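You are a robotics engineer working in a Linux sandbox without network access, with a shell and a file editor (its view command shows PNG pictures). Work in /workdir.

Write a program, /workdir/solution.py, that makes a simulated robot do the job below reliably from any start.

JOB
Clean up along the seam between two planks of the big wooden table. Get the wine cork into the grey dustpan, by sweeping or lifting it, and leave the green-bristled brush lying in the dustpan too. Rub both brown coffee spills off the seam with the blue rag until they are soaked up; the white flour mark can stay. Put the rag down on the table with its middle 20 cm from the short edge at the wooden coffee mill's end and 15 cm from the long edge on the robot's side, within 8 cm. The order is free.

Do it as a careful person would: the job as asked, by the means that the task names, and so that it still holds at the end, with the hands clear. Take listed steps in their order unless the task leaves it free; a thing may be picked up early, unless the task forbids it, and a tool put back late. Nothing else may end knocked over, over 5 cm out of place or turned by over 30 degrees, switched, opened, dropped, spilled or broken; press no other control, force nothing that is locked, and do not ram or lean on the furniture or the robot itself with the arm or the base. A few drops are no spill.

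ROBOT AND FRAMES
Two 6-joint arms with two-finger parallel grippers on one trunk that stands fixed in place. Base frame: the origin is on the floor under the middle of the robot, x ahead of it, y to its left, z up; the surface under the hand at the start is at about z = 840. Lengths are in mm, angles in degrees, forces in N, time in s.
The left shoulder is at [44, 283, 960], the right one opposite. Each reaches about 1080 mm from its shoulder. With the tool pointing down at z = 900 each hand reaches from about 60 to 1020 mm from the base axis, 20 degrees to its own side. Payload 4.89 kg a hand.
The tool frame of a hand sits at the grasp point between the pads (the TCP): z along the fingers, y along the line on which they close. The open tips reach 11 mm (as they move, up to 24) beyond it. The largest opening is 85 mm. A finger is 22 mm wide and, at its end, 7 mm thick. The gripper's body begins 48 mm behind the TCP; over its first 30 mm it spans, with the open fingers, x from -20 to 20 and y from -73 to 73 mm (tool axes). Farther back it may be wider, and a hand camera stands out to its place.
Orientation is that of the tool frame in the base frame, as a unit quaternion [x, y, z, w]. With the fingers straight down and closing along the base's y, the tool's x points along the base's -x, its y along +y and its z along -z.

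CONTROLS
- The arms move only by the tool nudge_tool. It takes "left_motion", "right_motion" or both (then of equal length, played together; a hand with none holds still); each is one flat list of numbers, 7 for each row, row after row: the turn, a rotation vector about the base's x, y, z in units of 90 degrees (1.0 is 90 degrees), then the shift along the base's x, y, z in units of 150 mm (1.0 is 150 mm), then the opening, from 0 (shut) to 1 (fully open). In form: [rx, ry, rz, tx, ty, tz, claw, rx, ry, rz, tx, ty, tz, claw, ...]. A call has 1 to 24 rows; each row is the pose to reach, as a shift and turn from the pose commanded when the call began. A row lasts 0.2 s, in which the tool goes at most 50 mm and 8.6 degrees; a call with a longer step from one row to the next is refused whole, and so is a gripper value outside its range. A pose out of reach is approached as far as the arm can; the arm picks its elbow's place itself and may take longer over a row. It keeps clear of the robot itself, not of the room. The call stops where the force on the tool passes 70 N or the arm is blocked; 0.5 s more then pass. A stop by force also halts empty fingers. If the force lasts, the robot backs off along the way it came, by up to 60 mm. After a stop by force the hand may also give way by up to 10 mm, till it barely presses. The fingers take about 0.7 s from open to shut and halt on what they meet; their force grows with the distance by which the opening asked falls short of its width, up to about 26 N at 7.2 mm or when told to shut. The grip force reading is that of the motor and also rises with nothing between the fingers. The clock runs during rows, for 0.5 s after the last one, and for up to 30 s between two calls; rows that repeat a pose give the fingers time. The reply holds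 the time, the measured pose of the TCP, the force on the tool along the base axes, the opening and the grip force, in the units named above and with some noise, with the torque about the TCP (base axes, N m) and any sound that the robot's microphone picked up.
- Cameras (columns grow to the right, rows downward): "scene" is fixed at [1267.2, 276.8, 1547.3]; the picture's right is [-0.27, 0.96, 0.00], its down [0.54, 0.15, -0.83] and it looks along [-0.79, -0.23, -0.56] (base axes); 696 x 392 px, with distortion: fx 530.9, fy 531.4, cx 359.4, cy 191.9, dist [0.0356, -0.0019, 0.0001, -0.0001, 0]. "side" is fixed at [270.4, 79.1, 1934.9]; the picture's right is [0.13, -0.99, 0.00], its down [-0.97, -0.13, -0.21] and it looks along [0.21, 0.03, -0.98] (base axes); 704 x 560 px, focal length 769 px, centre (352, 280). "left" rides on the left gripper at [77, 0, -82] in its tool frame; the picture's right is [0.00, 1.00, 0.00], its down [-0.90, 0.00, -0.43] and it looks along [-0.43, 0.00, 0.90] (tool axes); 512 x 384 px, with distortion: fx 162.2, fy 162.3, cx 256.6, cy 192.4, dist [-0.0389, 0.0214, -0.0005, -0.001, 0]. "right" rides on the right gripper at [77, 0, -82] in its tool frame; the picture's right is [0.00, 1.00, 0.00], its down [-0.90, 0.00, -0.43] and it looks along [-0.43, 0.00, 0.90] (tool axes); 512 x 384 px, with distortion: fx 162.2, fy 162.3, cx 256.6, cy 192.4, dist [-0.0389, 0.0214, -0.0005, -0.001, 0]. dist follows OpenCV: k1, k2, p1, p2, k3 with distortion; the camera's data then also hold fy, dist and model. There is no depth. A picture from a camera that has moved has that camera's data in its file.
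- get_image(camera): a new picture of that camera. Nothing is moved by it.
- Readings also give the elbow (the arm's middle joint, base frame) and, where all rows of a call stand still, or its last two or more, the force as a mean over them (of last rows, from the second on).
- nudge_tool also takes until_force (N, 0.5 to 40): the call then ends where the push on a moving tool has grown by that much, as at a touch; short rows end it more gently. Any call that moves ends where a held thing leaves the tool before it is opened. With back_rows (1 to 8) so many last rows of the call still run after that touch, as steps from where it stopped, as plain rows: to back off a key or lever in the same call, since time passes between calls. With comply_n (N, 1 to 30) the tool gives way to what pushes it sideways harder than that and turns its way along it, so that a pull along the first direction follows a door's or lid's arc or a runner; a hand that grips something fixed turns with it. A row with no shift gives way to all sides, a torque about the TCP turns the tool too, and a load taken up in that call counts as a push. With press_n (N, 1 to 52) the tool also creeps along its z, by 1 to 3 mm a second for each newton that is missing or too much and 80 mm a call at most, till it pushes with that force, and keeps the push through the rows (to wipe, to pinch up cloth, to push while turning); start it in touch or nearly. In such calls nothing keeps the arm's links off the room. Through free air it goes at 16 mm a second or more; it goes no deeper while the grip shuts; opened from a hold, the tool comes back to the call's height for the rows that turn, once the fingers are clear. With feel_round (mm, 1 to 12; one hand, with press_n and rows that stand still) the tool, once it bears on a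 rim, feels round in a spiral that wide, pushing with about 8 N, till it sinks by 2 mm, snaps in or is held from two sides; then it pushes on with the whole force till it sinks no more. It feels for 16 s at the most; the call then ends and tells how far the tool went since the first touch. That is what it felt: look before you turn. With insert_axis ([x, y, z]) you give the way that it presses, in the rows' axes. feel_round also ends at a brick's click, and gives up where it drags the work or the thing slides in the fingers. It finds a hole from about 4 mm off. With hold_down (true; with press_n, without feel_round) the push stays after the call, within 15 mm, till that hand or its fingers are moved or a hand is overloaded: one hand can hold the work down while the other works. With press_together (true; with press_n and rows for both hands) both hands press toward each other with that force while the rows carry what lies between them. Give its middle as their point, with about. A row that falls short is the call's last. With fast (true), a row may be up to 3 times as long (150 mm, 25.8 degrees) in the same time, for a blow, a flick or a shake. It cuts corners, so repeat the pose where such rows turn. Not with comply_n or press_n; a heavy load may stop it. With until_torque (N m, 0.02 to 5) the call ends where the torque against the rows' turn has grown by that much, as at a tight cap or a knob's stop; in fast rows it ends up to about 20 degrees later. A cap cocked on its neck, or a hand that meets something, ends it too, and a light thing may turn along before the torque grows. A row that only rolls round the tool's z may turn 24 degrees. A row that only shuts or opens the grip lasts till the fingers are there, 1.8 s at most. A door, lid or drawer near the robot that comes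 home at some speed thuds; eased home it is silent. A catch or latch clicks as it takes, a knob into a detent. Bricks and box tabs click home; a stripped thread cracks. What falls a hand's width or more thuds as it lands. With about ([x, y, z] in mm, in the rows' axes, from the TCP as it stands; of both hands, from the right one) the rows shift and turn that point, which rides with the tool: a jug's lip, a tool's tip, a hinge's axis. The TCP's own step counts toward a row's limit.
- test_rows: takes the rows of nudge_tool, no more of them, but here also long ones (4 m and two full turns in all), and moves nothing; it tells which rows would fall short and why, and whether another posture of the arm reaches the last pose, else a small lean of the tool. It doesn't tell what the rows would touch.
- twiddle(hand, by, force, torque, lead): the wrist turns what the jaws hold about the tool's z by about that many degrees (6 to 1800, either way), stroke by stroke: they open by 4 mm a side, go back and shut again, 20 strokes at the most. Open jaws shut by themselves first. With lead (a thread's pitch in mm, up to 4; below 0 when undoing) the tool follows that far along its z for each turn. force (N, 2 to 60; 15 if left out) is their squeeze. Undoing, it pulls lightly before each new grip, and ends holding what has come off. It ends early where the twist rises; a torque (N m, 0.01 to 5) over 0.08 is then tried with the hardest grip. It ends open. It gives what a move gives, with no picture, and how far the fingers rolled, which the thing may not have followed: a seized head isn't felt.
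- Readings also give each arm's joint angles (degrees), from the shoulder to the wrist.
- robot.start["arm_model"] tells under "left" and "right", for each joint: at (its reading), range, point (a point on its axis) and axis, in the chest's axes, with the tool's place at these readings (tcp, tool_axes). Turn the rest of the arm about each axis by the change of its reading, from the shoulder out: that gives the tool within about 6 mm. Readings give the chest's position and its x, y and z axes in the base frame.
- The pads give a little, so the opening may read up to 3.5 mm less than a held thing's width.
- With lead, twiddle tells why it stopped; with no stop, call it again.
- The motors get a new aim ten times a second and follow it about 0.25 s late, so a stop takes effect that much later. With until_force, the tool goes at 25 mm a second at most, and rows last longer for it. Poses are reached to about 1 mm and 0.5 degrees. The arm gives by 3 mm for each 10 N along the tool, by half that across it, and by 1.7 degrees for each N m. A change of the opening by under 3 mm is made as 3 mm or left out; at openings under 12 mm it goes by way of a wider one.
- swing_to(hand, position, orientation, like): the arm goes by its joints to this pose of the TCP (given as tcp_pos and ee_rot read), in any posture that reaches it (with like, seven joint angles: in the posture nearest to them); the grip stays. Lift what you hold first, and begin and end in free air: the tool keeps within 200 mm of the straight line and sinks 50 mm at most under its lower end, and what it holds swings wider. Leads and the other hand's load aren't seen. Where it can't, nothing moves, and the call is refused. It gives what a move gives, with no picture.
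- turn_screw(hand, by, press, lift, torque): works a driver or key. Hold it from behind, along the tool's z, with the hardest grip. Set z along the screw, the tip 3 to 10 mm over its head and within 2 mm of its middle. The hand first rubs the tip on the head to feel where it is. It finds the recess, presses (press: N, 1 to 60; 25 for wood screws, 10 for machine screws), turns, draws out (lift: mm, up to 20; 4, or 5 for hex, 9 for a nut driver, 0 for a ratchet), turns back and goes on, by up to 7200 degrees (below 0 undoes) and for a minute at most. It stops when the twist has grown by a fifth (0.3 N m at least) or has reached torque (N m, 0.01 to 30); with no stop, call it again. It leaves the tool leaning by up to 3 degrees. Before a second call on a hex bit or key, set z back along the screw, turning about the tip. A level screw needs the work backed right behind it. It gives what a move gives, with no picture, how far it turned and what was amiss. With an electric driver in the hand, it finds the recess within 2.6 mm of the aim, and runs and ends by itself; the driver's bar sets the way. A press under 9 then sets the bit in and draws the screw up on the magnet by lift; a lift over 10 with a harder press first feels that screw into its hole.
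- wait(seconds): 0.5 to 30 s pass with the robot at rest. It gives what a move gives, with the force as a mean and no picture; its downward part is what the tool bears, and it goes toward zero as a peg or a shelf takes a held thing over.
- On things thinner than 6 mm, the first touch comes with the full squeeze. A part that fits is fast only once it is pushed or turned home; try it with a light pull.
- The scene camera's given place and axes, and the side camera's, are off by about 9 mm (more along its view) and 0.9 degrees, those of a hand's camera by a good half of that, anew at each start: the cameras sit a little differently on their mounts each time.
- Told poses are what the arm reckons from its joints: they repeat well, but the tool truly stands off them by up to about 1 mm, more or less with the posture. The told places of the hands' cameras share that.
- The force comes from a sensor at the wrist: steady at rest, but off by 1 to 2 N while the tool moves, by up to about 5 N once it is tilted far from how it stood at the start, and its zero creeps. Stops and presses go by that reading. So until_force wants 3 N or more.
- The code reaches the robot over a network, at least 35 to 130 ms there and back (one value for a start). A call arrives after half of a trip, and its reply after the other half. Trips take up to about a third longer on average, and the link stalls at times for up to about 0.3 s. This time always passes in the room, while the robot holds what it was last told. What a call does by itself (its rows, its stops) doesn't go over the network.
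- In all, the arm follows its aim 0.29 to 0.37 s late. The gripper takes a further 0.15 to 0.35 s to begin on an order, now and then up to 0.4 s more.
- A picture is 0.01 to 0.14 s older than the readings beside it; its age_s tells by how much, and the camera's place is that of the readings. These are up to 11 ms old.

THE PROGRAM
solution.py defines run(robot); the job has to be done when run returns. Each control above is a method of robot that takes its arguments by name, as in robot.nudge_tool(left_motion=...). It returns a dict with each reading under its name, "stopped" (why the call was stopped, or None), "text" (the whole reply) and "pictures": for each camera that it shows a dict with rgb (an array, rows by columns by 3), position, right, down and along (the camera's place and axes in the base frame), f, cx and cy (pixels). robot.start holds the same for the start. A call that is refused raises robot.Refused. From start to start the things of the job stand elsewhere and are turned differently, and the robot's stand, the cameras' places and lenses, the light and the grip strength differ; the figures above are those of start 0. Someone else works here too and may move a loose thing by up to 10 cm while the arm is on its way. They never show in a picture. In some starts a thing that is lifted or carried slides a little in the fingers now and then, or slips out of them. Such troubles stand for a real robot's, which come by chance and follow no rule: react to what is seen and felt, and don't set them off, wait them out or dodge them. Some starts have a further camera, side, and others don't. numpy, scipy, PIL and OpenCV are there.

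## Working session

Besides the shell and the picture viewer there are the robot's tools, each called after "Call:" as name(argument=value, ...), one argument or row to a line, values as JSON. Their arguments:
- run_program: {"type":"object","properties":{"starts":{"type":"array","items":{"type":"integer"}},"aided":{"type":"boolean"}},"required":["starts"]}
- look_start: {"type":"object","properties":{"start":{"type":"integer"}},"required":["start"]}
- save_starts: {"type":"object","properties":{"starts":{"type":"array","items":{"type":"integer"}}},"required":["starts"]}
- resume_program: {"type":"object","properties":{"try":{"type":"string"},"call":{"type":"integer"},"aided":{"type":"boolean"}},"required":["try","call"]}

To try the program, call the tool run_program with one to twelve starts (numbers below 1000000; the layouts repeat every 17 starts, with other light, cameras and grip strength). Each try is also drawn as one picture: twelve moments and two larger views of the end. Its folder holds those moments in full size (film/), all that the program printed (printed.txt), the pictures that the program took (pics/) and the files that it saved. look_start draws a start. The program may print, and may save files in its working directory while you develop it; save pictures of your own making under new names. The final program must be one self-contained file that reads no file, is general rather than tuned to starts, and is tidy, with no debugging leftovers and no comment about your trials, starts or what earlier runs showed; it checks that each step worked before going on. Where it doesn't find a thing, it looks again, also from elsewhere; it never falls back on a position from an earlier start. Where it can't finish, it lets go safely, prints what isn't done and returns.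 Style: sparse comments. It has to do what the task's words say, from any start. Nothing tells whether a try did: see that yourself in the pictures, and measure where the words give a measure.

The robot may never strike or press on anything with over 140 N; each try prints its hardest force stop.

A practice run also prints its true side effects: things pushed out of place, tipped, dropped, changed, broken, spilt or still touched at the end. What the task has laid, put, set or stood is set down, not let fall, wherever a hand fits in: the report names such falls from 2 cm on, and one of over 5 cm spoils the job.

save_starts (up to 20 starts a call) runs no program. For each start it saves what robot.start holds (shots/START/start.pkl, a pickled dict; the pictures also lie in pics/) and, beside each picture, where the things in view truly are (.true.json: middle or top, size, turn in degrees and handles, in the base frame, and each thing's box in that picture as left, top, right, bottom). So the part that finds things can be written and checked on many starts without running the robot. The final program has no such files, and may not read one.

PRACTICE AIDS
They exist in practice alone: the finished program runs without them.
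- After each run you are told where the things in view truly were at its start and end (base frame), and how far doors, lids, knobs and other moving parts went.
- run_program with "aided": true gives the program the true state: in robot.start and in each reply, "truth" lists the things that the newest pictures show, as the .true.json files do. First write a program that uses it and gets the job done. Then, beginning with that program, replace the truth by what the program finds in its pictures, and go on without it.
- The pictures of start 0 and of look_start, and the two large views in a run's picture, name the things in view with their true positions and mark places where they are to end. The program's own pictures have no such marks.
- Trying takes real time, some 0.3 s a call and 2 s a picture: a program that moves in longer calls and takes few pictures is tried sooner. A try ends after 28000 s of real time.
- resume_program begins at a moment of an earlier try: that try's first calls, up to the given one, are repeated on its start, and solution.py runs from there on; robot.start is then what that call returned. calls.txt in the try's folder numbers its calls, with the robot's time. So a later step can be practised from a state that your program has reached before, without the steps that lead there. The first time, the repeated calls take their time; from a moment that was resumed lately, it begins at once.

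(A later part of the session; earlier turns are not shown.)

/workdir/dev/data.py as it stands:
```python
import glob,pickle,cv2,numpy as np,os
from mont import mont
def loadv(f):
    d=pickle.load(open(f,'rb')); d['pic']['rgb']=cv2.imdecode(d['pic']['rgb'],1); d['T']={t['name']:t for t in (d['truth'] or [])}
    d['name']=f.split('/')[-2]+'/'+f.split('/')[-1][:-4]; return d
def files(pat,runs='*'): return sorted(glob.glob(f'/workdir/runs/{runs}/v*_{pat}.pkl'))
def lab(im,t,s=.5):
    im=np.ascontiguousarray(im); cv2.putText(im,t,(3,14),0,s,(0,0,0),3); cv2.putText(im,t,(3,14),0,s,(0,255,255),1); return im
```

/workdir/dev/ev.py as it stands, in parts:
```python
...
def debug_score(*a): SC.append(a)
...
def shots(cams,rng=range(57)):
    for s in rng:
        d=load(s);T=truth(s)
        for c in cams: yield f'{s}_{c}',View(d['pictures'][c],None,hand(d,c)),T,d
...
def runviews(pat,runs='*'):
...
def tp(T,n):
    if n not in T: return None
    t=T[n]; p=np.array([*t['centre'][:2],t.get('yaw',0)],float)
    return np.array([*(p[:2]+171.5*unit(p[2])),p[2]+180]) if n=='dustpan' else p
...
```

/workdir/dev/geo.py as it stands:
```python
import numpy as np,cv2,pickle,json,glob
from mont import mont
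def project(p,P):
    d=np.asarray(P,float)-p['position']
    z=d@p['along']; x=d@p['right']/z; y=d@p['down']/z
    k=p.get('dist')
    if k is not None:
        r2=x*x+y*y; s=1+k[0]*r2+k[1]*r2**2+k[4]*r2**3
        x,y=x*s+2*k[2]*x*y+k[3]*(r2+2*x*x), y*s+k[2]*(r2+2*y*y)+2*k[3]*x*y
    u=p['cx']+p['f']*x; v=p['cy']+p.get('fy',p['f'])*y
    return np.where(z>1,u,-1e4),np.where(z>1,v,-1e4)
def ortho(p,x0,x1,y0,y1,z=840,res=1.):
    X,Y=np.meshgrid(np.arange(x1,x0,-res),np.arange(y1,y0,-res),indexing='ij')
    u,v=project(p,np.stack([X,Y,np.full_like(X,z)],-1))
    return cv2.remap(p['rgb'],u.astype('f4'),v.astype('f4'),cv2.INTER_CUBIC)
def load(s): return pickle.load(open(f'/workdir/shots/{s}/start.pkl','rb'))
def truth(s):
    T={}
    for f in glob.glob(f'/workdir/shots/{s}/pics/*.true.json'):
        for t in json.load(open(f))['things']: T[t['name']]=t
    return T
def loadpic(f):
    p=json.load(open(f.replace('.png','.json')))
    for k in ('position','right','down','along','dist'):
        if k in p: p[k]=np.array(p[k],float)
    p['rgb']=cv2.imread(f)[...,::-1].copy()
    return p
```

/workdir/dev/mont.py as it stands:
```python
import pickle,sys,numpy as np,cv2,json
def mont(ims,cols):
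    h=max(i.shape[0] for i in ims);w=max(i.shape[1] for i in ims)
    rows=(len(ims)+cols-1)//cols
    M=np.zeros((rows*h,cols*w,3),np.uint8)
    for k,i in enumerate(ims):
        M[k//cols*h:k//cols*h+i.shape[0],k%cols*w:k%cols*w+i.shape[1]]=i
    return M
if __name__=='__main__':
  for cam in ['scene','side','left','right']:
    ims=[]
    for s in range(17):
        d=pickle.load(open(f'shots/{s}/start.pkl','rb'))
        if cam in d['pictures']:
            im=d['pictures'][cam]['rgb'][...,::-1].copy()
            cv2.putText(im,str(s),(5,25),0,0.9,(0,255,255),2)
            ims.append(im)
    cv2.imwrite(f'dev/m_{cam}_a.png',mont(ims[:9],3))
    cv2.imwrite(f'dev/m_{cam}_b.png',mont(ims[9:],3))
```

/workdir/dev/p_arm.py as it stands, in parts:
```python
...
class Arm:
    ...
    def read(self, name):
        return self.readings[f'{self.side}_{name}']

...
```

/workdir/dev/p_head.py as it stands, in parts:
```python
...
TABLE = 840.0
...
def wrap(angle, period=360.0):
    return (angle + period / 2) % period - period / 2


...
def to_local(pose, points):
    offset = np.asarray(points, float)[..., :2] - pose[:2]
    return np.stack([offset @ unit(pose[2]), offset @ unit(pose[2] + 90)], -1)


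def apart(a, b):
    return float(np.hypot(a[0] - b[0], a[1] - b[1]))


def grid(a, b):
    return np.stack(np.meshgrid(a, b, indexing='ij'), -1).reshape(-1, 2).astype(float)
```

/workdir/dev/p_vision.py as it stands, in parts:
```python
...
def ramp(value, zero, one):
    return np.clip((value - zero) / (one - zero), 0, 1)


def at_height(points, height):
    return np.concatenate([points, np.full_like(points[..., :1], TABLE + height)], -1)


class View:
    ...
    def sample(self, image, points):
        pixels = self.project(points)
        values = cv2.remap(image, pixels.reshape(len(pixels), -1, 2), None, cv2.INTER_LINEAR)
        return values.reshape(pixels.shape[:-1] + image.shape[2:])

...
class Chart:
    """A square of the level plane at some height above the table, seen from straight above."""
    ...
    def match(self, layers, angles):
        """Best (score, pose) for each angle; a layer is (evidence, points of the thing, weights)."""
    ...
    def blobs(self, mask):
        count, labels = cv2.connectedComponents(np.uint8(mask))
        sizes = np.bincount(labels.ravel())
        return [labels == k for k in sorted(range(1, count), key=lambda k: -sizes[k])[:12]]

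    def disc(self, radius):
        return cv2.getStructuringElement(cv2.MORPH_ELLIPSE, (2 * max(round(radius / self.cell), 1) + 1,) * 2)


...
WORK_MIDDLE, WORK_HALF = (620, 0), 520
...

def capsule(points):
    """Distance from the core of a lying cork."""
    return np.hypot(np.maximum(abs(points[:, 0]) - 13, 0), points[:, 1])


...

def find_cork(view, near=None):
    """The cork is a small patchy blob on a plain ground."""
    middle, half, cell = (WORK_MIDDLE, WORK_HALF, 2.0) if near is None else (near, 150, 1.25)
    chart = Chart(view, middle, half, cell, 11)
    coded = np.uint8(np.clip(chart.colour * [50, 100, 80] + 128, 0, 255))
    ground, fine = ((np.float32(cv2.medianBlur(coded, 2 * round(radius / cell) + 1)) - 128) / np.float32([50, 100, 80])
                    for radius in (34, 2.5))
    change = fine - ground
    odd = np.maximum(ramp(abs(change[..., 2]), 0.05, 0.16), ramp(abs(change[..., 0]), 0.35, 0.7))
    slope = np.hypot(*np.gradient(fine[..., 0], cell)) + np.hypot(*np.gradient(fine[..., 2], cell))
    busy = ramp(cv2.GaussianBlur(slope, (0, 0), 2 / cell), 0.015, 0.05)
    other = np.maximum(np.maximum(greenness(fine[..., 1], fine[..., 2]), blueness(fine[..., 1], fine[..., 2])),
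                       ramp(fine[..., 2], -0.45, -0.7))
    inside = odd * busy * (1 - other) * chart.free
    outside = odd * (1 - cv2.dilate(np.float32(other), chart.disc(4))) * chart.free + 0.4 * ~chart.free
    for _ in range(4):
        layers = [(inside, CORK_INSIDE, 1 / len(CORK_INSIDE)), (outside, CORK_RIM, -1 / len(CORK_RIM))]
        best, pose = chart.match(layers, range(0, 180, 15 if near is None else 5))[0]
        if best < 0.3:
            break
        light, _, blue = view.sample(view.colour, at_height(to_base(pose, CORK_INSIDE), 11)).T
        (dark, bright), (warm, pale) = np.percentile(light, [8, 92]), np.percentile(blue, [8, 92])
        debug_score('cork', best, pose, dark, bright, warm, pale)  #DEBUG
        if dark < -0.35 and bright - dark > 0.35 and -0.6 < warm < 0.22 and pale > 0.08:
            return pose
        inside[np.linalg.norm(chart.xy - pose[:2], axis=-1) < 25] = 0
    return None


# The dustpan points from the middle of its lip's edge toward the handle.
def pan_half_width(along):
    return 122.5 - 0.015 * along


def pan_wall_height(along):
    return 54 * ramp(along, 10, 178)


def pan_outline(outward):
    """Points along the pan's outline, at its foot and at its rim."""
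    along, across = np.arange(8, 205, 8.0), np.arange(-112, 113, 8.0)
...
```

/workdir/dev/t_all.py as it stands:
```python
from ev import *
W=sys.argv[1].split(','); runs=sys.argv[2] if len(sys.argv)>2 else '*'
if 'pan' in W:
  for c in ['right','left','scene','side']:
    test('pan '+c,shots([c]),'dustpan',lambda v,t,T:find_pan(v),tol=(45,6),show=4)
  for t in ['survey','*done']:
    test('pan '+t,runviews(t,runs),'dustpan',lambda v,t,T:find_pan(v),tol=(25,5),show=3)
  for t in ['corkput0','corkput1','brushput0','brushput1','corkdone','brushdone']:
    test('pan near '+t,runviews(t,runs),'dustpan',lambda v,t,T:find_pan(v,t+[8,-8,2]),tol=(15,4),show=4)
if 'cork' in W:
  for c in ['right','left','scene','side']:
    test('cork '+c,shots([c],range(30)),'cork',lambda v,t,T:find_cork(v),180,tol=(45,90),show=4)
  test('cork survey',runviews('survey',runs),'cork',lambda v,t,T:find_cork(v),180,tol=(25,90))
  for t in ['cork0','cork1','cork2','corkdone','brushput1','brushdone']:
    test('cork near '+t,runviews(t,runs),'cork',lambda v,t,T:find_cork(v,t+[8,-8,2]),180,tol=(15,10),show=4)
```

```bash
cd /workdir/dev; cat > c1.py <<'E'
from ev import *
ims=[]
for tag in ['survey','cork0','cork1','corkdone']:
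  n=0
  for nm,v,T,d in runviews(tag):
    t=tp(T,'cork')
    if t is None: continue
    if tag=='survey' and not nm.endswith('001_survey'): continue
    im=ortho(d['pic'],t[0]-60,t[0]+60,t[1]-60,t[1]+60,851,0.8)[...,::-1]
    ims.append(lab(im,nm[4:].replace('start','')[:16],.4)); n+=1
    if n==10: break
  while len(ims)%10: ims.append(ims[-1]*0)
cv2.imwrite('o.png',mont(ims,10))
E
python c1.py
```

```text
(no output)
```

View /workdir/dev/o.png

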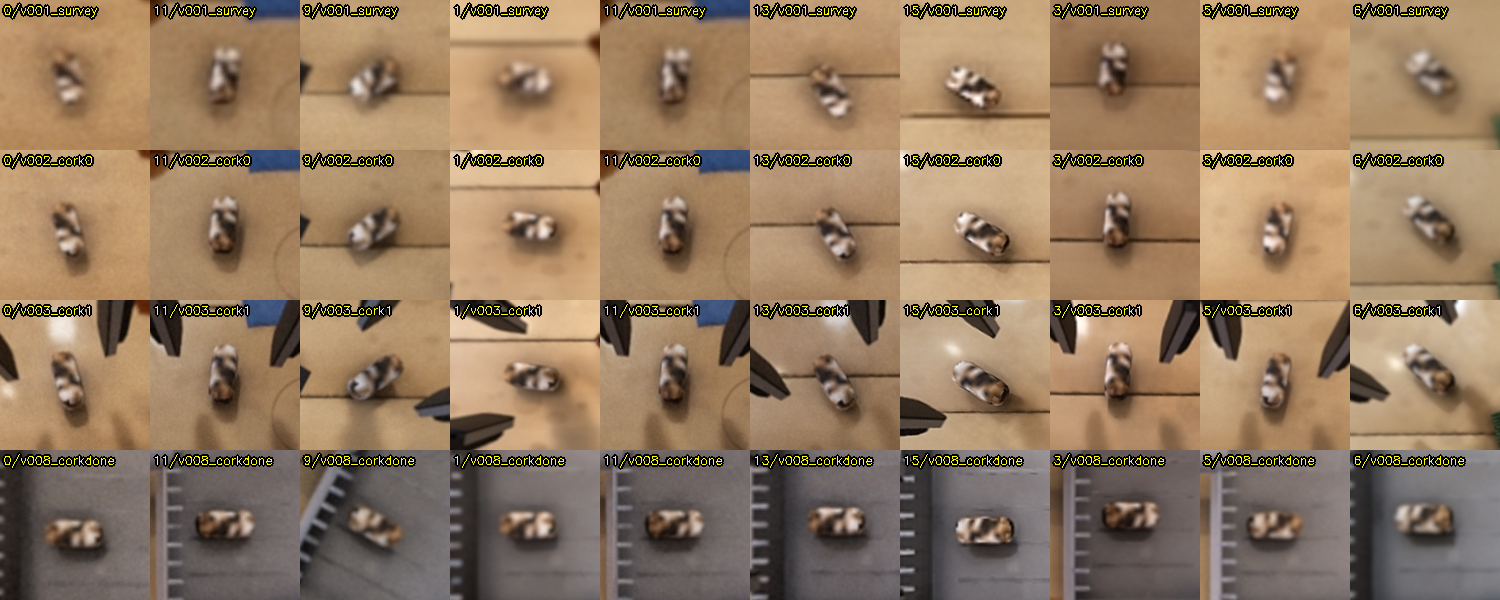

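```bash
cd /workdir/dev; cat > c2.py <<'E'
from ev import *
ims=[]
for nm,v,T,d in runviews('survey'):
    if not nm.endswith('001_survey'): continue
    if nm.split('/')[0] not in ('004_start9','005_start1','005_start15','005_start6'): continue
    c=Chart(v,(640,60),380,2,11)
    tone=c.blue-0.25*c.light
    im=v.sample(d['pic']['rgb'],at_height(c.xy,11))[::-1,::-1,::-1]
    t=cv2.applyColorMap(np.uint8(np.clip(tone*250+128,0,255)),cv2.COLORMAP_JET)[::-1,::-1]
    ims.append(np.vstack([lab(im,nm[4:]),t]))
cv2.imwrite('o.png',mont(ims,4))
E
python c2.py
```

```text
(no output)
```

View /workdir/dev/o.png

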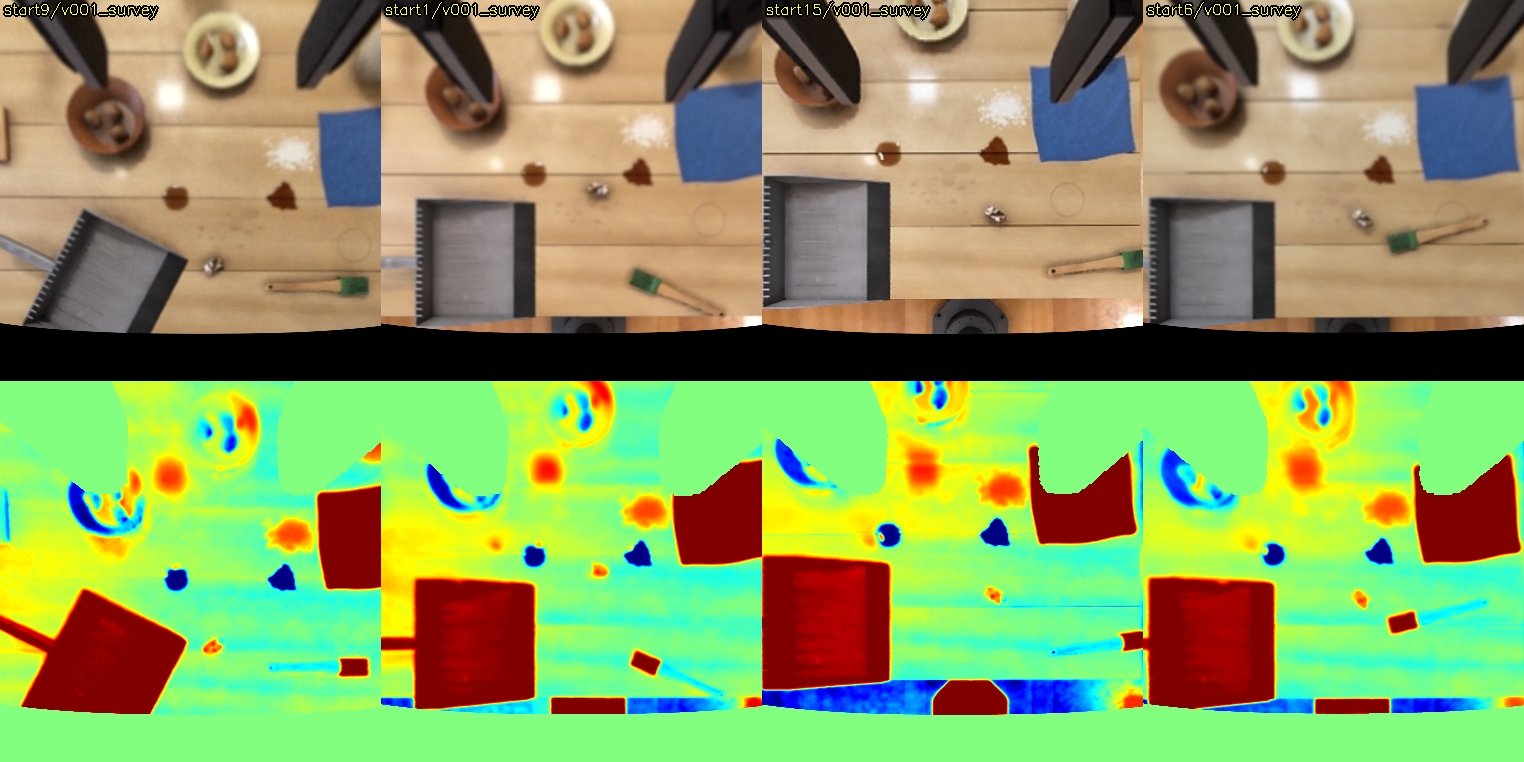

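```bash
cd /workdir/dev; cat > c3.py <<'E'
from ev import *
import pickle
def cands(view,near=None):
    middle, half, cell = (WORK_MIDDLE, WORK_HALF, 2.0) if near is None else (near, 150, 1.5)
    chart = Chart(view, middle, half, cell, 11)
    tone = chart.blue - 0.25 * chart.light
    ground = cv2.medianBlur(np.uint8(np.clip(tone * 100 + 100, 0, 255)), 2 * round(36 / cell) + 1) / 100 - 1
    odd = ramp(abs(tone - ground), 0.05, 0.14)
    inside = odd * ramp(tone, 0.02, 0.1) * ramp(tone, 0.5, 0.4) * chart.free
    inside = cv2.morphologyEx(np.float32(inside), cv2.MORPH_CLOSE, chart.disc(3))
    blur = lambda a, s: cv2.GaussianBlur(np.float32(a), (0, 0), s / cell)
    gx, gy = np.gradient(blur(chart.light, 1.5), cell)
    a, b, c = blur(gx * gx, 7), blur(gy * gy, 7), blur(gx * gy, 7)
    mottle = np.sqrt(np.maximum((a + b) / 2 - np.hypot((a - b) / 2, c), 0))
    score = blur(inside, 7) * ramp(mottle, 0.005, 0.02)
    out = []
    for _ in range(8):
        i = np.unravel_index(np.argmax(score), score.shape)
        if score[i] < 0.2: break
        dist = np.linalg.norm(chart.xy - chart.xy[i], axis=-1)
        core = (dist < 14) & chart.free
        ring = (dist > 30) & (dist < 42)
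        L = np.percentile(chart.light[core], [8, 92]); t = np.percentile(tone[core], [8, 50, 92])
        rf = ring & chart.free
        out.append([*chart.xy[i], score[i], mottle[i], *L, *t, np.median(chart.green[core]), ground[i], rf.sum() / ring.sum(), np.median(abs(tone[rf] - ground[i])) if rf.any() else 1, np.percentile(abs(tone[rf] - ground[i]),75) if rf.any() else 1, np.median(chart.light[rf]) if rf.any() else 0, np.median(chart.green[rf]) if rf.any() else 0])
        score[dist < 35] = 0
    return out
rows=[]
import itertools
for nm,v,T,d in itertools.chain(shots(['left','right']),*(runviews(t) for t in ['survey','cork0','cork1','corkdone','brush0','brushput1','brushdone','residue'])):
    t=tp(T,'cork'); cs=cands(v); hit=False
    for c in cs:
        ok=t is not None and apart(c,t)<25
        hit|=ok
        patch=ortho(d['pic'] if 'pic' in d else v.picture,c[0]-50,c[0]+50,c[1]-50,c[1]+50,851,1.25)[...,::-1]
        rows.append((nm,ok,c,patch))
    if t is not None and not hit and v.sample(v.free,np.array([[*t[:2],851.]]))[0]: print('miss',nm)
pickle.dump(rows,open('cands.pkl','wb'))
E
time python c3.py
cat > c4.py <<'E'
import pickle,numpy as np
rows=pickle.load(open('cands.pkl','rb'))
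names='x y score mottle dark bright t8 t50 t92 green ground free ringmed ring75 ringL ringG'.split()
P=np.array([r[2] for r in rows if r[1]]);N=np.array([r[2] for r in rows if not r[1]])
print(len(P),len(N))
for i,n in enumerate(names): print(n.ljust(8),'wood',np.round(np.percentile(P[P[:,10]<.25,i],[0,2,50,98,100]),3),'pan',np.round(np.percentile(P[P[:,10]>=.25,i],[0,2,50,98,100]),3),'neg',np.round(np.percentile(N[:,i],[2,25,50,75,98]),3))
E
python c4.py
```

```text
miss 4_left
miss 005_start15/v021_survey
miss 005_start15/v029_survey
miss 005_start6/v028_survey
miss 005_start6/v036_survey
198 1637
x        wood [486.  487.8 545.  670.  674. ] pan [396.   398.   454.   503.96 504.  ] neg [ 272.  498.  668.  814. 1046.]
y        wood [-106.  -100.     8.    78.2   86. ] pan [288. 290. 346. 370. 372.] neg [-506. -260.  116.  330.  468.]
score    wood [0.673 0.72  0.89  0.962 0.978] pan [0.823 0.827 0.88  0.935 0.944] neg [0.235 0.455 0.659 0.795 0.952]
mottle   wood [0.021 0.026 0.042 0.061 0.062] pan [0.032 0.034 0.059 0.082 0.088] neg [0.013 0.02  0.021 0.025 0.055]
dark     wood [-1.409 -1.35  -0.872 -0.486 -0.375] pan [-1.529 -1.481 -1.011 -0.523 -0.51 ] neg [-1.815 -0.975 -0.557 -0.33   0.2  ]
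bright   wood [-0.119 -0.036  0.115  0.242  0.296] pan [-0.09  -0.058  0.102  0.226  0.236] neg [-0.718 -0.162  0.016  0.134  0.492]
t8       wood [0.007 0.043 0.117 0.199 0.223] pan [0.044 0.048 0.162 0.208 0.21 ] neg [-0.277 -0.024  0.053  0.112  0.283]
t50      wood [0.121 0.145 0.229 0.31  0.331] pan [0.214 0.223 0.27  0.352 0.359] neg [0.031 0.14  0.187 0.248 0.414]
t92      wood [0.195 0.207 0.31  0.469 0.49 ] pan [0.344 0.35  0.42  0.535 0.584] neg [0.144 0.229 0.329 0.499 1.019]
green    wood [-0.035 -0.025  0.016  0.044  0.078] pan [-0.01  -0.008  0.02   0.065  0.072] neg [-0.245 -0.063  0.024  0.081  0.221]
ground   wood [-0.04 -0.04  0.    0.07  0.07] pan [0.32  0.391 0.5   0.57  0.6  ] neg [-0.17 -0.02  0.    0.1   0.52]
free     wood [0.635 0.664 1.    1.    1.   ] pan [0.536 0.593 1.    1.    1.   ] neg [0.323 0.62  1.    1.    1.   ]
ringmed  wood [0.008 0.01  0.019 0.042 0.05 ] pan [0.011 0.014 0.027 0.137 0.208] neg [0.018 0.059 0.117 0.18  0.492]
ring75   wood [0.016 0.02  0.035 0.061 0.069] pan [0.032 0.034 0.071 0.221 0.254] neg [0.048 0.154 0.226 0.344 0.848]
ringL    wood [-0.122 -0.097 -0.038  0.028  0.039] pan [-0.684 -0.673 -0.403 -0.311 -0.308] neg [-1.138 -0.482 -0.179 -0.035  0.194]
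ringG    wood [-0.041 -0.033 -0.012  0.016  0.022] pan [0.086 0.09  0.131 0.161 0.162] neg [-0.312 -0.136 -0.024  0.058  0.145]
real	0m25.531s
user	0m22.698s
sys	0m3.390s
```

```bash
cd /workdir/dev; cat > c4.py <<'E'
import pickle,numpy as np,cv2
from data import *
rows=pickle.load(open('cands.pkl','rb'))
def ok(c):
    x,y,score,mottle,dark,bright,t8,t50,t92,green,ground,free,rm,r75,rL,rG=c
    return score>.55 and mottle>.017 and dark<-.3 and bright>-.2 and bright-dark>.45 and .09<t50<.4 and -.07<green<.11 and (rm<.08 or ground>.3) and rG>-.08
P=[r for r in rows if r[1]];N=[r for r in rows if not r[1] and ok(r[2])]
print(sum(ok(r[2]) for r in P),len(P),len(N))
N.sort(key=lambda r:-r[2][2]*r[2][3])
for i,r in enumerate(N[:24]): print(i,r[0],np.round(r[2],2).tolist())
cv2.imwrite('o.png',mont([lab(r[3].copy(),str(i)) for i,r in enumerate(N[:120])],15))
E
python c4.py
```

```text
198 198 47
0 5_right [498.0, -84.0, 0.59, 0.09, -3.19, -0.15, 0.06, 0.2, 0.92, 0.05, 0.0, 1.0, 0.03, 0.08, -0.07, -0.0]
1 005_start6/v026_brushput1 [362.0, 434.0, 0.57, 0.07, -0.79, 0.39, 0.21, 0.28, 0.62, 0.1, 0.56, 1.0, 0.28, 0.35, -0.48, 0.11]
2 005_start11/v014_brushput1 [390.0, 432.0, 0.7, 0.05, -0.62, 0.32, 0.08, 0.2, 0.58, 0.05, 0.53, 0.99, 0.24, 0.3, -0.31, 0.11]
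3 005_start6/v036_survey [446.0, 376.0, 0.88, 0.04, -0.97, -0.06, 0.15, 0.28, 0.41, 0.03, 0.52, 1.0, 0.04, 0.15, -0.52, 0.14]
4 005_start6/v028_survey [446.0, 376.0, 0.88, 0.04, -0.94, -0.02, 0.15, 0.27, 0.4, 0.03, 0.52, 1.0, 0.04, 0.14, -0.52, 0.14]
5 005_start15/v029_survey [490.0, 376.0, 0.88, 0.04, -0.87, 0.01, 0.18, 0.26, 0.39, 0.03, 0.5, 1.0, 0.04, 0.15, -0.56, 0.12]
6 004_start9/v009_brush0 [852.0, 10.0, 0.63, 0.05, -1.38, 0.15, 0.03, 0.11, 0.24, -0.05, 0.0, 0.52, 0.03, 0.07, -0.84, -0.06]
7 005_start15/v021_survey [490.0, 376.0, 0.87, 0.04, -0.87, -0.01, 0.16, 0.26, 0.41, 0.04, 0.51, 1.0, 0.04, 0.14, -0.57, 0.12]
8 005_start5/v008_corkdone [866.0, 122.0, 0.86, 0.03, -1.11, 0.14, 0.09, 0.22, 0.4, 0.05, 0.0, 0.63, 0.06, 0.12, -0.39, -0.06]
9 43_left [528.0, 328.0, 0.63, 0.03, -0.54, 0.02, 0.06, 0.13, 0.5, 0.02, 0.41, 1.0, 0.28, 0.3, -0.15, 0.09]
10 005_start11/v022_residue [804.0, 136.0, 0.66, 0.03, -0.64, 0.23, 0.09, 0.16, 0.83, 0.08, 0.81, 1.0, 0.68, 0.73, -0.3, 0.32]
11 005_start7/v027_survey [878.0, 32.0, 0.8, 0.03, -0.82, -0.1, 0.13, 0.22, 0.3, 0.02, 0.04, 0.59, 0.02, 0.08, 0.1, 0.03]
12 33_right [526.0, 400.0, 0.61, 0.03, -0.39, 0.1, 0.17, 0.25, 0.54, 0.08, 0.43, 0.84, 0.2, 0.23, -0.42, 0.07]
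13 44_left [528.0, 378.0, 0.83, 0.02, -0.54, 0.03, 0.05, 0.16, 0.39, 0.03, 0.45, 1.0, 0.16, 0.35, -0.23, 0.11]
14 33_right [922.0, -26.0, 0.63, 0.03, -1.01, -0.11, -0.0, 0.14, 0.21, -0.02, 0.02, 0.6, 0.02, 0.03, 0.14, 0.03]
15 005_start6/v036_survey [928.0, 34.0, 0.78, 0.03, -0.92, -0.14, 0.16, 0.22, 0.27, 0.0, 0.08, 0.62, 0.01, 0.04, 0.14, 0.04]
16 005_start7/v008_corkdone [878.0, 152.0, 0.72, 0.03, -1.07, 0.0, 0.05, 0.12, 0.25, 0.04, 0.0, 0.56, 0.03, 0.05, -0.63, -0.06]
17 005_start3/v015_brushdone [266.0, 398.0, 0.88, 0.02, -0.38, 0.07, 0.17, 0.21, 0.37, 0.0, 0.08, 0.63, 0.06, 0.1, -0.12, -0.07]
18 005_start3/v003_cork1 [550.0, -220.0, 0.7, 0.03, -0.66, 0.4, 0.04, 0.13, 0.23, 0.08, 0.0, 0.6, 0.02, 0.03, 0.06, 0.0]
19 3_left [530.0, 434.0, 0.79, 0.02, -0.45, 0.07, 0.13, 0.19, 0.56, 0.06, 0.49, 1.0, 0.2, 0.37, -0.19, 0.12]
20 004_start9/v016_survey [1096.0, 108.0, 0.87, 0.02, -0.95, -0.16, 0.15, 0.23, 0.46, 0.08, 0.04, 0.68, 0.05, 0.17, -0.02, 0.03]
21 004_start9/v002_cork0 [886.0, 60.0, 0.74, 0.02, -1.01, 0.25, 0.07, 0.2, 0.39, 0.06, 0.0, 0.58, 0.01, 0.02, 0.05, 0.01]
22 005_start3/v024_survey [944.0, 40.0, 0.78, 0.02, -0.88, -0.18, 0.14, 0.17, 0.21, 0.01, 0.05, 0.6, 0.01, 0.05, 0.08, 0.03]
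23 7_right [220.0, -446.0, 0.89, 0.02, -1.15, 0.37, 0.08, 0.17, 0.25, 0.07, 0.02, 0.61, 0.05, 0.09, 0.08, -0.02]
```

View /workdir/dev/o.png

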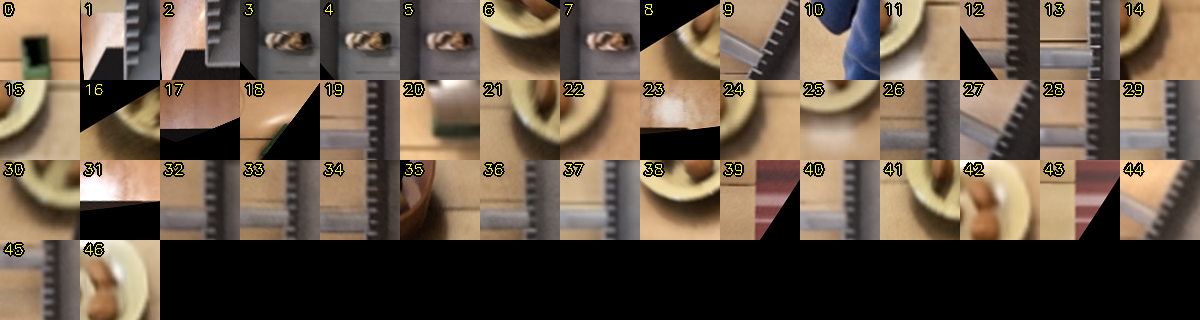

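```bash
cd /workdir/dev; python - <<'E'
s=open('p_vision.py').read()
a=s.index('def capsule(points):'); b=s.index('# The dustpan points from')
new='''def find_cork(view, near=None):
    """The cork is a small mottled blob, greyer than wood and warmer than the pan, on a plain ground."""
    middle, half, cell = (WORK_MIDDLE, WORK_HALF, 2.0) if near is None else (near, 160, 1.25)
    chart = Chart(view, middle, half, cell, 11)
    tone = chart.blue - 0.25 * chart.light  # shadows leave this unchanged
    ground = cv2.medianBlur(np.uint8(np.clip(tone * 100 + 100, 0, 255)), 2 * round(36 / cell) + 1) / 100 - 1
    odd = ramp(abs(tone - ground), 0.05, 0.14) * chart.free
    corky = cv2.morphologyEx(np.float32(odd * ramp(tone, 0.02, 0.1) * ramp(tone, 0.5, 0.4)), cv2.MORPH_CLOSE, chart.disc(3))
    dx, dy = np.gradient(chart.blur(chart.light, 1.5), cell)
    xx, yy, xy = (chart.blur(product, 7) for product in (dx * dx, dy * dy, dx * dy))
    mottle = np.sqrt(np.maximum((xx + yy) / 2 - np.hypot((xx - yy) / 2, xy), 0))
    promise = chart.blur(corky, 7) * ramp(mottle, 0.005, 0.025)
    found = []
    while promise.max() > 0.4 and len(found) < 12:
        peak = np.unravel_index(np.argmax(promise), promise.shape)
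        distance = np.linalg.norm(chart.xy - chart.xy[peak], axis=-1)
        core, ring = distance < 14, (distance > 30) & (distance < 42)
        dark, bright = np.percentile(chart.light[core], [8, 92])
        plain = np.where(chart.free, abs(tone - ground[peak]) < 0.1 + 0.15 * ground[peak], 0.4)[ring].mean()
        fits = (chart.free[core].all() and dark < -0.3 and bright > -0.2 and bright - dark > 0.45
                and 0.09 < np.median(tone[core]) < 0.4 and -0.07 < np.median(chart.green[core]) < 0.11
                and np.median(chart.green[ring]) > -0.07)
        found.append((fits * promise[peak] * plain * min(mottle[peak] / 0.04, 1) ** 0.5, peak, distance))
        promise[distance < 30] = 0
    best, peak, distance = max(found, key=lambda item: item[0], default=(0, None, None))
    debug_score('cork', best)  #DEBUG
    if best < 0.42:
        return None
    outline = np.maximum(corky, ramp(tone - ground, -0.06, -0.14) * (tone > -0.4) * (chart.light > -0.7)) * (distance < 32) > 0.5
    outline = cv2.morphologyEx(cv2.morphologyEx(np.uint8(outline), cv2.MORPH_CLOSE, chart.disc(3)), cv2.MORPH_OPEN, chart.disc(4))
    points = chart.xy[max(chart.blobs(outline), key=lambda blob: blob[distance < 14].sum(), default=distance < 14)]
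    centre = points.mean(0)
    # Undo the stretch that a slanting view gives to a round body.
    slant = (centre - view.eye[:2]) / (view.eye[2] - TABLE - 11)
    spread = np.cov(points.T) - 10.5 ** 2 / 3 * np.outer(slant, slant)
    axis = np.linalg.eigh(spread)[1][:, 1]
    return np.append(centre, np.degrees(np.arctan2(axis[1], axis[0])))


'''
s=s[:a]+new+s[b:]
s=s.replace('''    def disc(self, radius):''','''    def blur(self, image, radius):
        return cv2.GaussianBlur(np.float32(image), (0, 0), radius / self.cell)

    def disc(self, radius):''')
open('p_vision.py','w').write(s)
E
python t_all.py cork
```

```text
cork right ok 30 bad 0 0.10s err [10.8 20.1] [19.7 63.6] score [0.57] [0.9]
cork left ok 29 bad 1 0.13s err [ 8.3 13.6] [17.7 35.3] score [0.71] [0.96]
     4_left None [[0.23]]
cork scene ok 30 bad 0 0.13s err [20.  19.7] [44.3 80.9] score [0.56] [0.98]
cork side ok 30 bad 0 0.14s err [7.1 7.1] [26.9 16.2] score [0.71] [0.93]
cork survey ok 33 bad 0 0.16s err [6.9 3.3] [25.  19.8] score [0.51] [0.89]
cork near cork0 ok 5 bad 6 0.02s err [7.  2.8] [13.   3.9] score [0.87] [0.91]
     004_start9/v002_cork0 [7.32, 14.03] [0.93]
     005_start1/v002_cork0 [6.23, 22.62] [0.83]
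     005_start11/v002_cork0 [5.11, 10.65] [0.86]
     005_start15/v002_cork0 [4.13, 15.06] [0.83]
cork near cork1 ok 7 bad 4 0.02s err [7.3 5.2] [9.1 9.1] score [0.63] [0.77]
     005_start1/v003_cork1 [6.77, 20.22] [0.69]
     005_start13/v003_cork1 [11.22, 11.41] [0.76]
     005_start3/v003_cork1 [11.69, 13.96] [0.66]
     005_start7/v003_cork1 [6.36, 11.13] [0.75]
cork near cork2 ok 2 bad 9 0.02s err [5.3 3.2] [8.7 4.6] score [0.49] [0.58]
     004_start11/v004_cork2 None [[0.0]]
     004_start9/v004_cork2 None [[0.0]]
     005_start11/v004_cork2 None [[0.0]]
     005_start13/v004_cork2 [9.84, 29.4] [0.61]
cork near corkdone ok 11 bad 0 0.02s err [1.9 1.3] [9.8 8. ] score [0.71] [0.86]
cork near brushput1 ok 8 bad 3 0.03s err [8.1 2.8] [10.1  9.3] score [0.52] [0.84]
     004_start11/v014_brushput1 [6.46, 19.18] [0.64]
     005_start11/v014_brushput1 [6.42, 19.78] [0.66]
     005_start7/v017_brushput1 [3.98, 16.27] [0.59]
cork near brushdone ok 11 bad 0 0.02s err [4.9 0.6] [10.6  2.8] score [0.59] [0.9]
```

```bash
cd /workdir/dev; cat > c5.py <<'E'
from ev import *
ims=[]
for tag in ['cork0','cork1']:
  A=[];B=[];C=[];D=[]
  for nm,v,T,d in list(runviews(tag))[1:]:
    t=tp(T,'cork')
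    chart=Chart(v,t,45,0.6,11)
    tone=chart.blue-.25*chart.light
    im=v.sample(d['pic']['rgb'],at_height(chart.xy,11))[::-1,::-1,::-1]
    cm=lambda a,k: cv2.applyColorMap(np.uint8(np.clip(a*k+128,0,255)),cv2.COLORMAP_JET)[::-1,::-1]
    g=np.median(tone)
    A.append(lab(im,nm[9:-11]));B.append(cm(tone-g,400));C.append(cm(chart.green-np.median(chart.green),1000))
  ims+=A+B+C
cv2.imwrite('o.png',mont(ims,10))
E
python c5.py
```

```text
(no output)
```

View /workdir/dev/o.png

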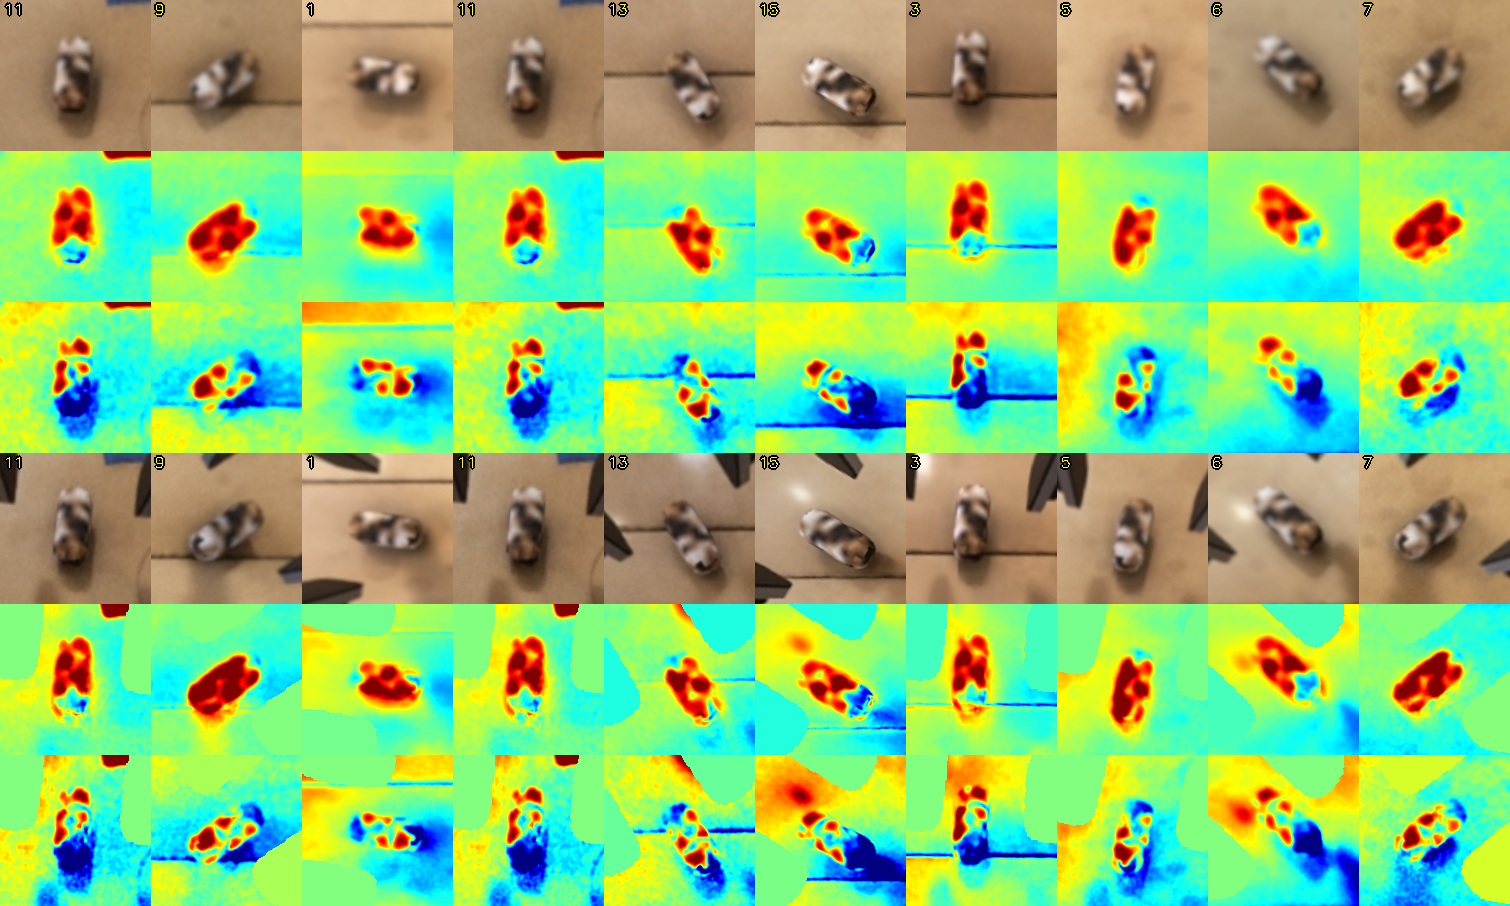

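```bash
cd /workdir/dev; cat > c6.py <<'E'
from ev import *
def capsule(points): return np.hypot(np.maximum(abs(points[:, 0]) - 12, 0), points[:, 1])
AREA = grid(np.arange(-38, 39, 1.25), np.arange(-24, 25, 1.25))
def est(v,t):
    cell=1.25
    chart=Chart(v,t[:2]+[3,-4],80,cell,11)
    tone=chart.blue-.25*chart.light
    ground = cv2.medianBlur(np.uint8(np.clip(tone * 100 + 100, 0, 255)), 2 * round(36 / cell) + 1) / 100 - 1
    odd = ramp(abs(tone - ground), 0.05, 0.14) * chart.free
    corky = cv2.morphologyEx(np.float32(odd * ramp(tone, 0.02, 0.1) * ramp(tone, 0.5, 0.4)), cv2.MORPH_CLOSE, chart.disc(3))
    dist=np.linalg.norm(chart.xy-t[:2],axis=-1)
    out=[]
    def mom(w):
        w=w*(dist<34); c=(chart.xy*w[...,None]).sum((0,1))/w.sum(); P=(chart.xy-c).reshape(-1,2); C=(P*w.reshape(-1,1)).T@P/w.sum()
        slant = (c - v.eye[:2]) / (v.eye[2] - TABLE - 11)
        ax=np.linalg.eigh(C-10.5**2/3*np.outer(slant,slant))[1][:,1]
        return np.append(c,np.degrees(np.arctan2(ax[1],ax[0])))
    out.append(mom(np.float32(cv2.morphologyEx(np.uint8(corky>.5),cv2.MORPH_OPEN,chart.disc(4)))))
    dx,dy=np.gradient(chart.light,cell); 
    xx, yy, xy = (chart.blur(product, 2.5) for product in (dx * dx, dy * dy, dx * dy))
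    mot=np.sqrt(np.maximum((xx + yy) / 2 - np.hypot((xx - yy) / 2, xy), 0))*cv2.erode(np.uint8(chart.free),chart.disc(6))
    m=ramp(mot/np.percentile(mot[dist<15],70),.2,.6)
    out.append(mom(m)); out.append(mom(np.maximum(m,corky)))
    for ev in (corky,m,np.maximum(m,corky),(m+corky)/2):
        w=ramp(capsule(AREA),13,9)-0.5*ramp(capsule(AREA),11,14)*ramp(capsule(AREA),22,18)
        out.append(chart.match([(ev*(dist<40),AREA,w)],range(0,180,4))[0][1])
    return [(apart(p,t),abs(wrap(p[2]-t[2],180)),abs(to_local(t,p)[1])) for p in out]
for title,it in [('left',shots(['left'])),('right',shots(['right']))]+[(t,runviews(t)) for t in ['cork0','cork1','corkdone']]:
    E=np.array([est(v,tp(T,'cork')) for nm,v,T,d in it if nm!='4_left' and v.sample(v.free,np.array([[*tp(T,'cork')[:2],851.]]))[0]])
    print(title,len(E)); print('  ang med',np.round(np.median(E[...,1],0)),'max',np.round(E[...,1].max(0))); print('  pos med',np.round(np.median(E[...,0],0)),'max',np.round(E[...,0].max(0)),'across',np.round(E[...,2].max(0)))
E
python c6.py
```

```text
left 56
  ang med [11.  4.  3. 14.  7.  7.  8.] max [42. 23. 24. 39. 55. 34. 30.]
  pos med [7. 7. 7. 7. 7. 8. 7.] max [17. 13. 13. 17. 17. 17. 16.] across [16. 13. 13. 16. 15. 15. 15.]
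right 57
  ang med [22.  3.  4. 15.  5.  6.  5.] max [82. 30. 29. 60. 26. 26. 34.]
  pos med [10.  7.  7. 10.  7.  7.  7.] max [20. 14. 14. 19. 17. 18. 18.] across [17. 13. 13. 17. 15. 17. 17.]
cork0 11
  ang med [8. 2. 1. 3. 3. 3. 2.] max [22. 10.  6. 12.  7.  7.  4.]
  pos med [7. 5. 6. 6. 6. 6. 6.] max [13. 11. 11. 12. 12. 12. 12.] across [8. 7. 7. 8. 7. 7. 7.]
cork1 11
  ang med [8. 2. 4. 6. 2. 2. 2.] max [24.  4. 10. 12. 20. 24.  5.]
  pos med [8. 5. 5. 8. 6. 6. 6.] max [14.  9.  9. 16. 14. 14. 12.] across [7. 7. 6. 8. 7. 8. 7.]
corkdone 11
  ang med [4. 3. 2. 2. 2. 2. 2.] max [14. 10. 10.  2.  7.  6.  6.]
  pos med [6. 5. 4. 2. 4. 3. 2.] max [14. 11. 10. 10. 12. 11.  9.] across [9. 8. 8. 9. 7. 8. 8.]
```

```bash
cd /workdir/dev; python - <<'E'
s=open('p_vision.py').read()
a=s.index("    dx, dy = np.gradient(chart.blur(chart.light, 1.5), cell)"); b=s.index("    promise = chart.blur(corky, 7)")
s=s[:a]+"    mottle = chart.mottle(chart.blur(chart.light, 1.5), 7)\n"+s[b:]
a=s.index("    outline = np.maximum(corky, ramp(tone - ground"); b=s.index('# The dustpan points from')
s=s[:a]+'''    fine = chart.mottle(chart.light, 2.5) * cv2.erode(np.uint8(chart.free), chart.disc(6)) * (chart.green < 0.2)
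    body = cv2.morphologyEx(np.uint8(corky > 0.5), cv2.MORPH_OPEN, chart.disc(4)) | (distance < 6)
    body = max(chart.blobs(body), key=lambda blob: blob[peak])
    speckled = ramp(fine / (np.percentile(fine[distance < 15], 70) + 1e-6), 0.2, 0.6) * cv2.dilate(np.uint8(body), chart.disc(14))
    weights = ((speckled + 0.3 * body) * (distance < 34)).ravel()
    points = chart.xy.reshape(-1, 2)
    centre = np.average(points, 0, weights)
    # A slanting view stretches a round body.
    slant = (centre - view.eye[:2]) / (view.eye[2] - TABLE - 11)
    axis = np.linalg.eigh(np.cov(points.T, aweights=weights) - 37 * np.outer(slant, slant))[1][:, 1]
    return np.append(centre, np.degrees(np.arctan2(axis[1], axis[0])))


'''+s[b:]
s=s.replace('''    def disc(self, radius):''','''    def mottle(self, image, radius):
        """How much the image varies in its calmest direction; edges and seams give none."""
        dx, dy = np.gradient(image, self.cell)
        xx, yy, xy = (self.blur(product, radius) for product in (dx * dx, dy * dy, dx * dy))
        return np.sqrt(np.maximum((xx + yy) / 2 - np.hypot((xx - yy) / 2, xy), 0))

    def disc(self, radius):''')
open('p_vision.py','w').write(s)
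E
python t_all.py cork 2>&1 | grep -v cork2
cat > t2.py <<'E'
from ev import *
import itertools
def off(T):
    return np.array(T['table top']['centre'][:2])
d=truth(0); print([(k,v['centre'],v.get('size')) for k,v in d.items()])
E
python t2.py
```

```text
cork right ok 30 bad 0 0.11s err [7.6 5.4] [14.5 16.1] score [0.57] [0.9]
Traceback (most recent call last):
  File "/workdir/dev/t_all.py", line 12, in <module>
    test('cork '+c,shots([c],range(30)),'cork',lambda v,t,T:find_cork(v),180,tol=(45,90),show=4)
    ~~~~^^^^^^^^^^^^^^^^^^^^^^^^^^^^^^^^^^^^^^^^^^^^^^^^^^^^^^^^^^^^^^^^^^^^^^^^^^^^^^^^^^^^^^^^
  File "/workdir/dev/ev.py", line 33, in test
    SC.clear(); p=fn(v,t,T)
                  ~~^^^^^^^
  File "/workdir/dev/t_all.py", line 12, in <lambda>
    test('cork '+c,shots([c],range(30)),'cork',lambda v,t,T:find_cork(v),180,tol=(45,90),show=4)
                                                            ~~~~~~~~~^^^
  File "<string>", line 225, in find_cork
ZeroDivisionError: Weights sum to zero, can't be normalizedTraceback (most recent call last):
  File "/workdir/dev/t2.py", line 5, in <module>
    d=truth(0); print([(k,v['centre'],v.get('size')) for k,v in d.items()])
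                          ~^^^^^^^^^^
KeyError: 'centre'
```

```bash
cd /workdir/dev; python - <<'E'
s=open('p_vision.py').read()
s=s.replace("np.uint8(corky > 0.5), cv2.MORPH_OPEN, chart.disc(4)) | (distance < 6)","np.uint8(corky * (distance < 34) > 0.5), cv2.MORPH_OPEN, chart.disc(4)) | (distance < 6)")
open('p_vision.py','w').write(s)
E
python t_all.py cork 2>&1 | grep -v cork2
python -c "
from geo import *
for s in (0,9):
  for k,v in truth(s).items(): print({a:b for a,b in v.items() if a not in ('box',)})
  print()
" | cut -c1-220
```

```text
cork right ok 30 bad 0 0.10s err [7.6 5.4] [14.5 16.1] score [0.57] [0.9]
cork left ok 29 bad 1 0.13s err [7.4 4.1] [14.  17.4] score [0.71] [0.96]
     4_left None [[0.23]]
cork scene ok 30 bad 0 0.14s err [15.4  3.5] [42.9 11.9] score [0.56] [0.98]
cork side ok 30 bad 0 0.15s err [6.1 2.2] [24.6 13.9] score [0.71] [0.93]
cork survey ok 32 bad 1 0.17s err [8.7 2.8] [24.9 17.4] score [0.51] [0.89]
     005_start15/v021_survey [26.86, 4.58] [0.77]
cork near cork0 ok 11 bad 0 0.03s err [5.5 1.5] [11.8  6.9] score [0.82] [0.93]
cork near cork1 ok 11 bad 0 0.03s err [6.1 1.5] [11.   6.2] score [0.63] [0.77]
cork near corkdone ok 11 bad 0 0.03s err [4.9 2.9] [12.1  8.5] score [0.71] [0.86]
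cork near brushput1 ok 7 bad 4 0.03s err [7.6 2.8] [11.2  3.8] score [0.52] [0.84]
     004_start11/v014_brushput1 [4.28, 13.28] [0.64]
     005_start11/v014_brushput1 [3.21, 12.54] [0.66]
     005_start6/v026_brushput1 [6.85, 17.76] [0.61]
     005_start7/v017_brushput1 [3.12, 16.01] [0.59]
cork near brushdone ok 11 bad 0 0.03s err [5.7 1.4] [10.   5.9] score [0.59] [0.9]
{'name': 'cork', 'centre': [596.0, 2.0, 850.0], 'size': [44.0, 21.0, 21.0], 'yaw': -165.0, 'tilt': 0, 'foot_top_z': [840.0, 861.0]}
{'name': 'dustpan', 'centre': [500.0, 308.0, 872.0], 'size': [343.0, 245.0, 64.0], 'yaw': -90.0, 'tilt': 0, 'foot_top_z': [840.0, 904.0], 'handles': [[500.0, 427.0, 889.0]]}
{'name': 'pastry brush', 'centre': [499.0, -146.0, 846.0], 'size': [206.0, 36.0, 11.0], 'yaw': -139.0, 'tilt': 0, 'foot_top_z': [840.0, 851.0], 'handles': [[528.0, -121.0, 845.0]]}
{'name': 'blue rag', 'centre': [767.0, -258.0, 841.0], 'corners': [[661.0, -172.0, 841.0], [683.0, -368.0, 841.0], [880.0, -347.0, 841.0], [858.0, -151.0, 841.0]], 'top_z': 843.0, 'own_corners': [[880.0, -347.0, 841.0], 
{'name': 'preparing table', 'top': [830.0, 680.0, 840.0], 'size': [2080.0, 860.0], 'yaw': 90.0}
{'name': 'walnut', 'centre': [802.0, 252.0, 857.0], 'size': [32.0, 36.0, 30.0], 'yaw': -166.0, 'tilt': 46, 'foot_top_z': [832.0, 883.0]}

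{'name': 'cork', 'centre': [494.0, 13.0, 850.0], 'size': [44.0, 21.0, 21.0], 'yaw': 124.0, 'tilt': 0, 'foot_top_z': [840.0, 861.0]}
{'name': 'dustpan', 'centre': [474.0, 270.0, 872.0], 'size': [343.0, 245.0, 64.0], 'yaw': -117.0, 'tilt': 0, 'foot_top_z': [840.0, 904.0], 'handles': [[528.0, 376.0, 889.0]]}
{'name': 'pastry brush', 'centre': [450.0, -198.0, 846.0], 'size': [206.0, 36.0, 11.0], 'yaw': -89.0, 'tilt': 0, 'foot_top_z': [840.0, 851.0], 'handles': [[450.0, -159.0, 845.0]]}
{'name': 'blue rag', 'centre': [717.0, -308.0, 841.0], 'corners': [[611.0, -222.0, 841.0], [633.0, -418.0, 841.0], [830.0, -397.0, 841.0], [808.0, -201.0, 841.0]], 'top_z': 843.0, 'own_corners': [[830.0, -397.0, 841.0], 
{'name': 'preparing table', 'top': [780.0, 630.0, 840.0], 'size': [2080.0, 860.0], 'yaw': 90.0}
{'name': 'walnut', 'centre': [795.0, 211.0, 859.0], 'size': [32.0, 36.0, 30.0], 'yaw': -31.0, 'tilt': 18, 'foot_top_z': [839.0, 878.0]}
{'name': 'nut bowl', 'centre': [780.0, 220.0, 859.0], 'size': [150.0, 146.0, 38.0], 'yaw': 90.0, 'tilt': 0, 'foot_top_z': [840.0, 878.0]}
```

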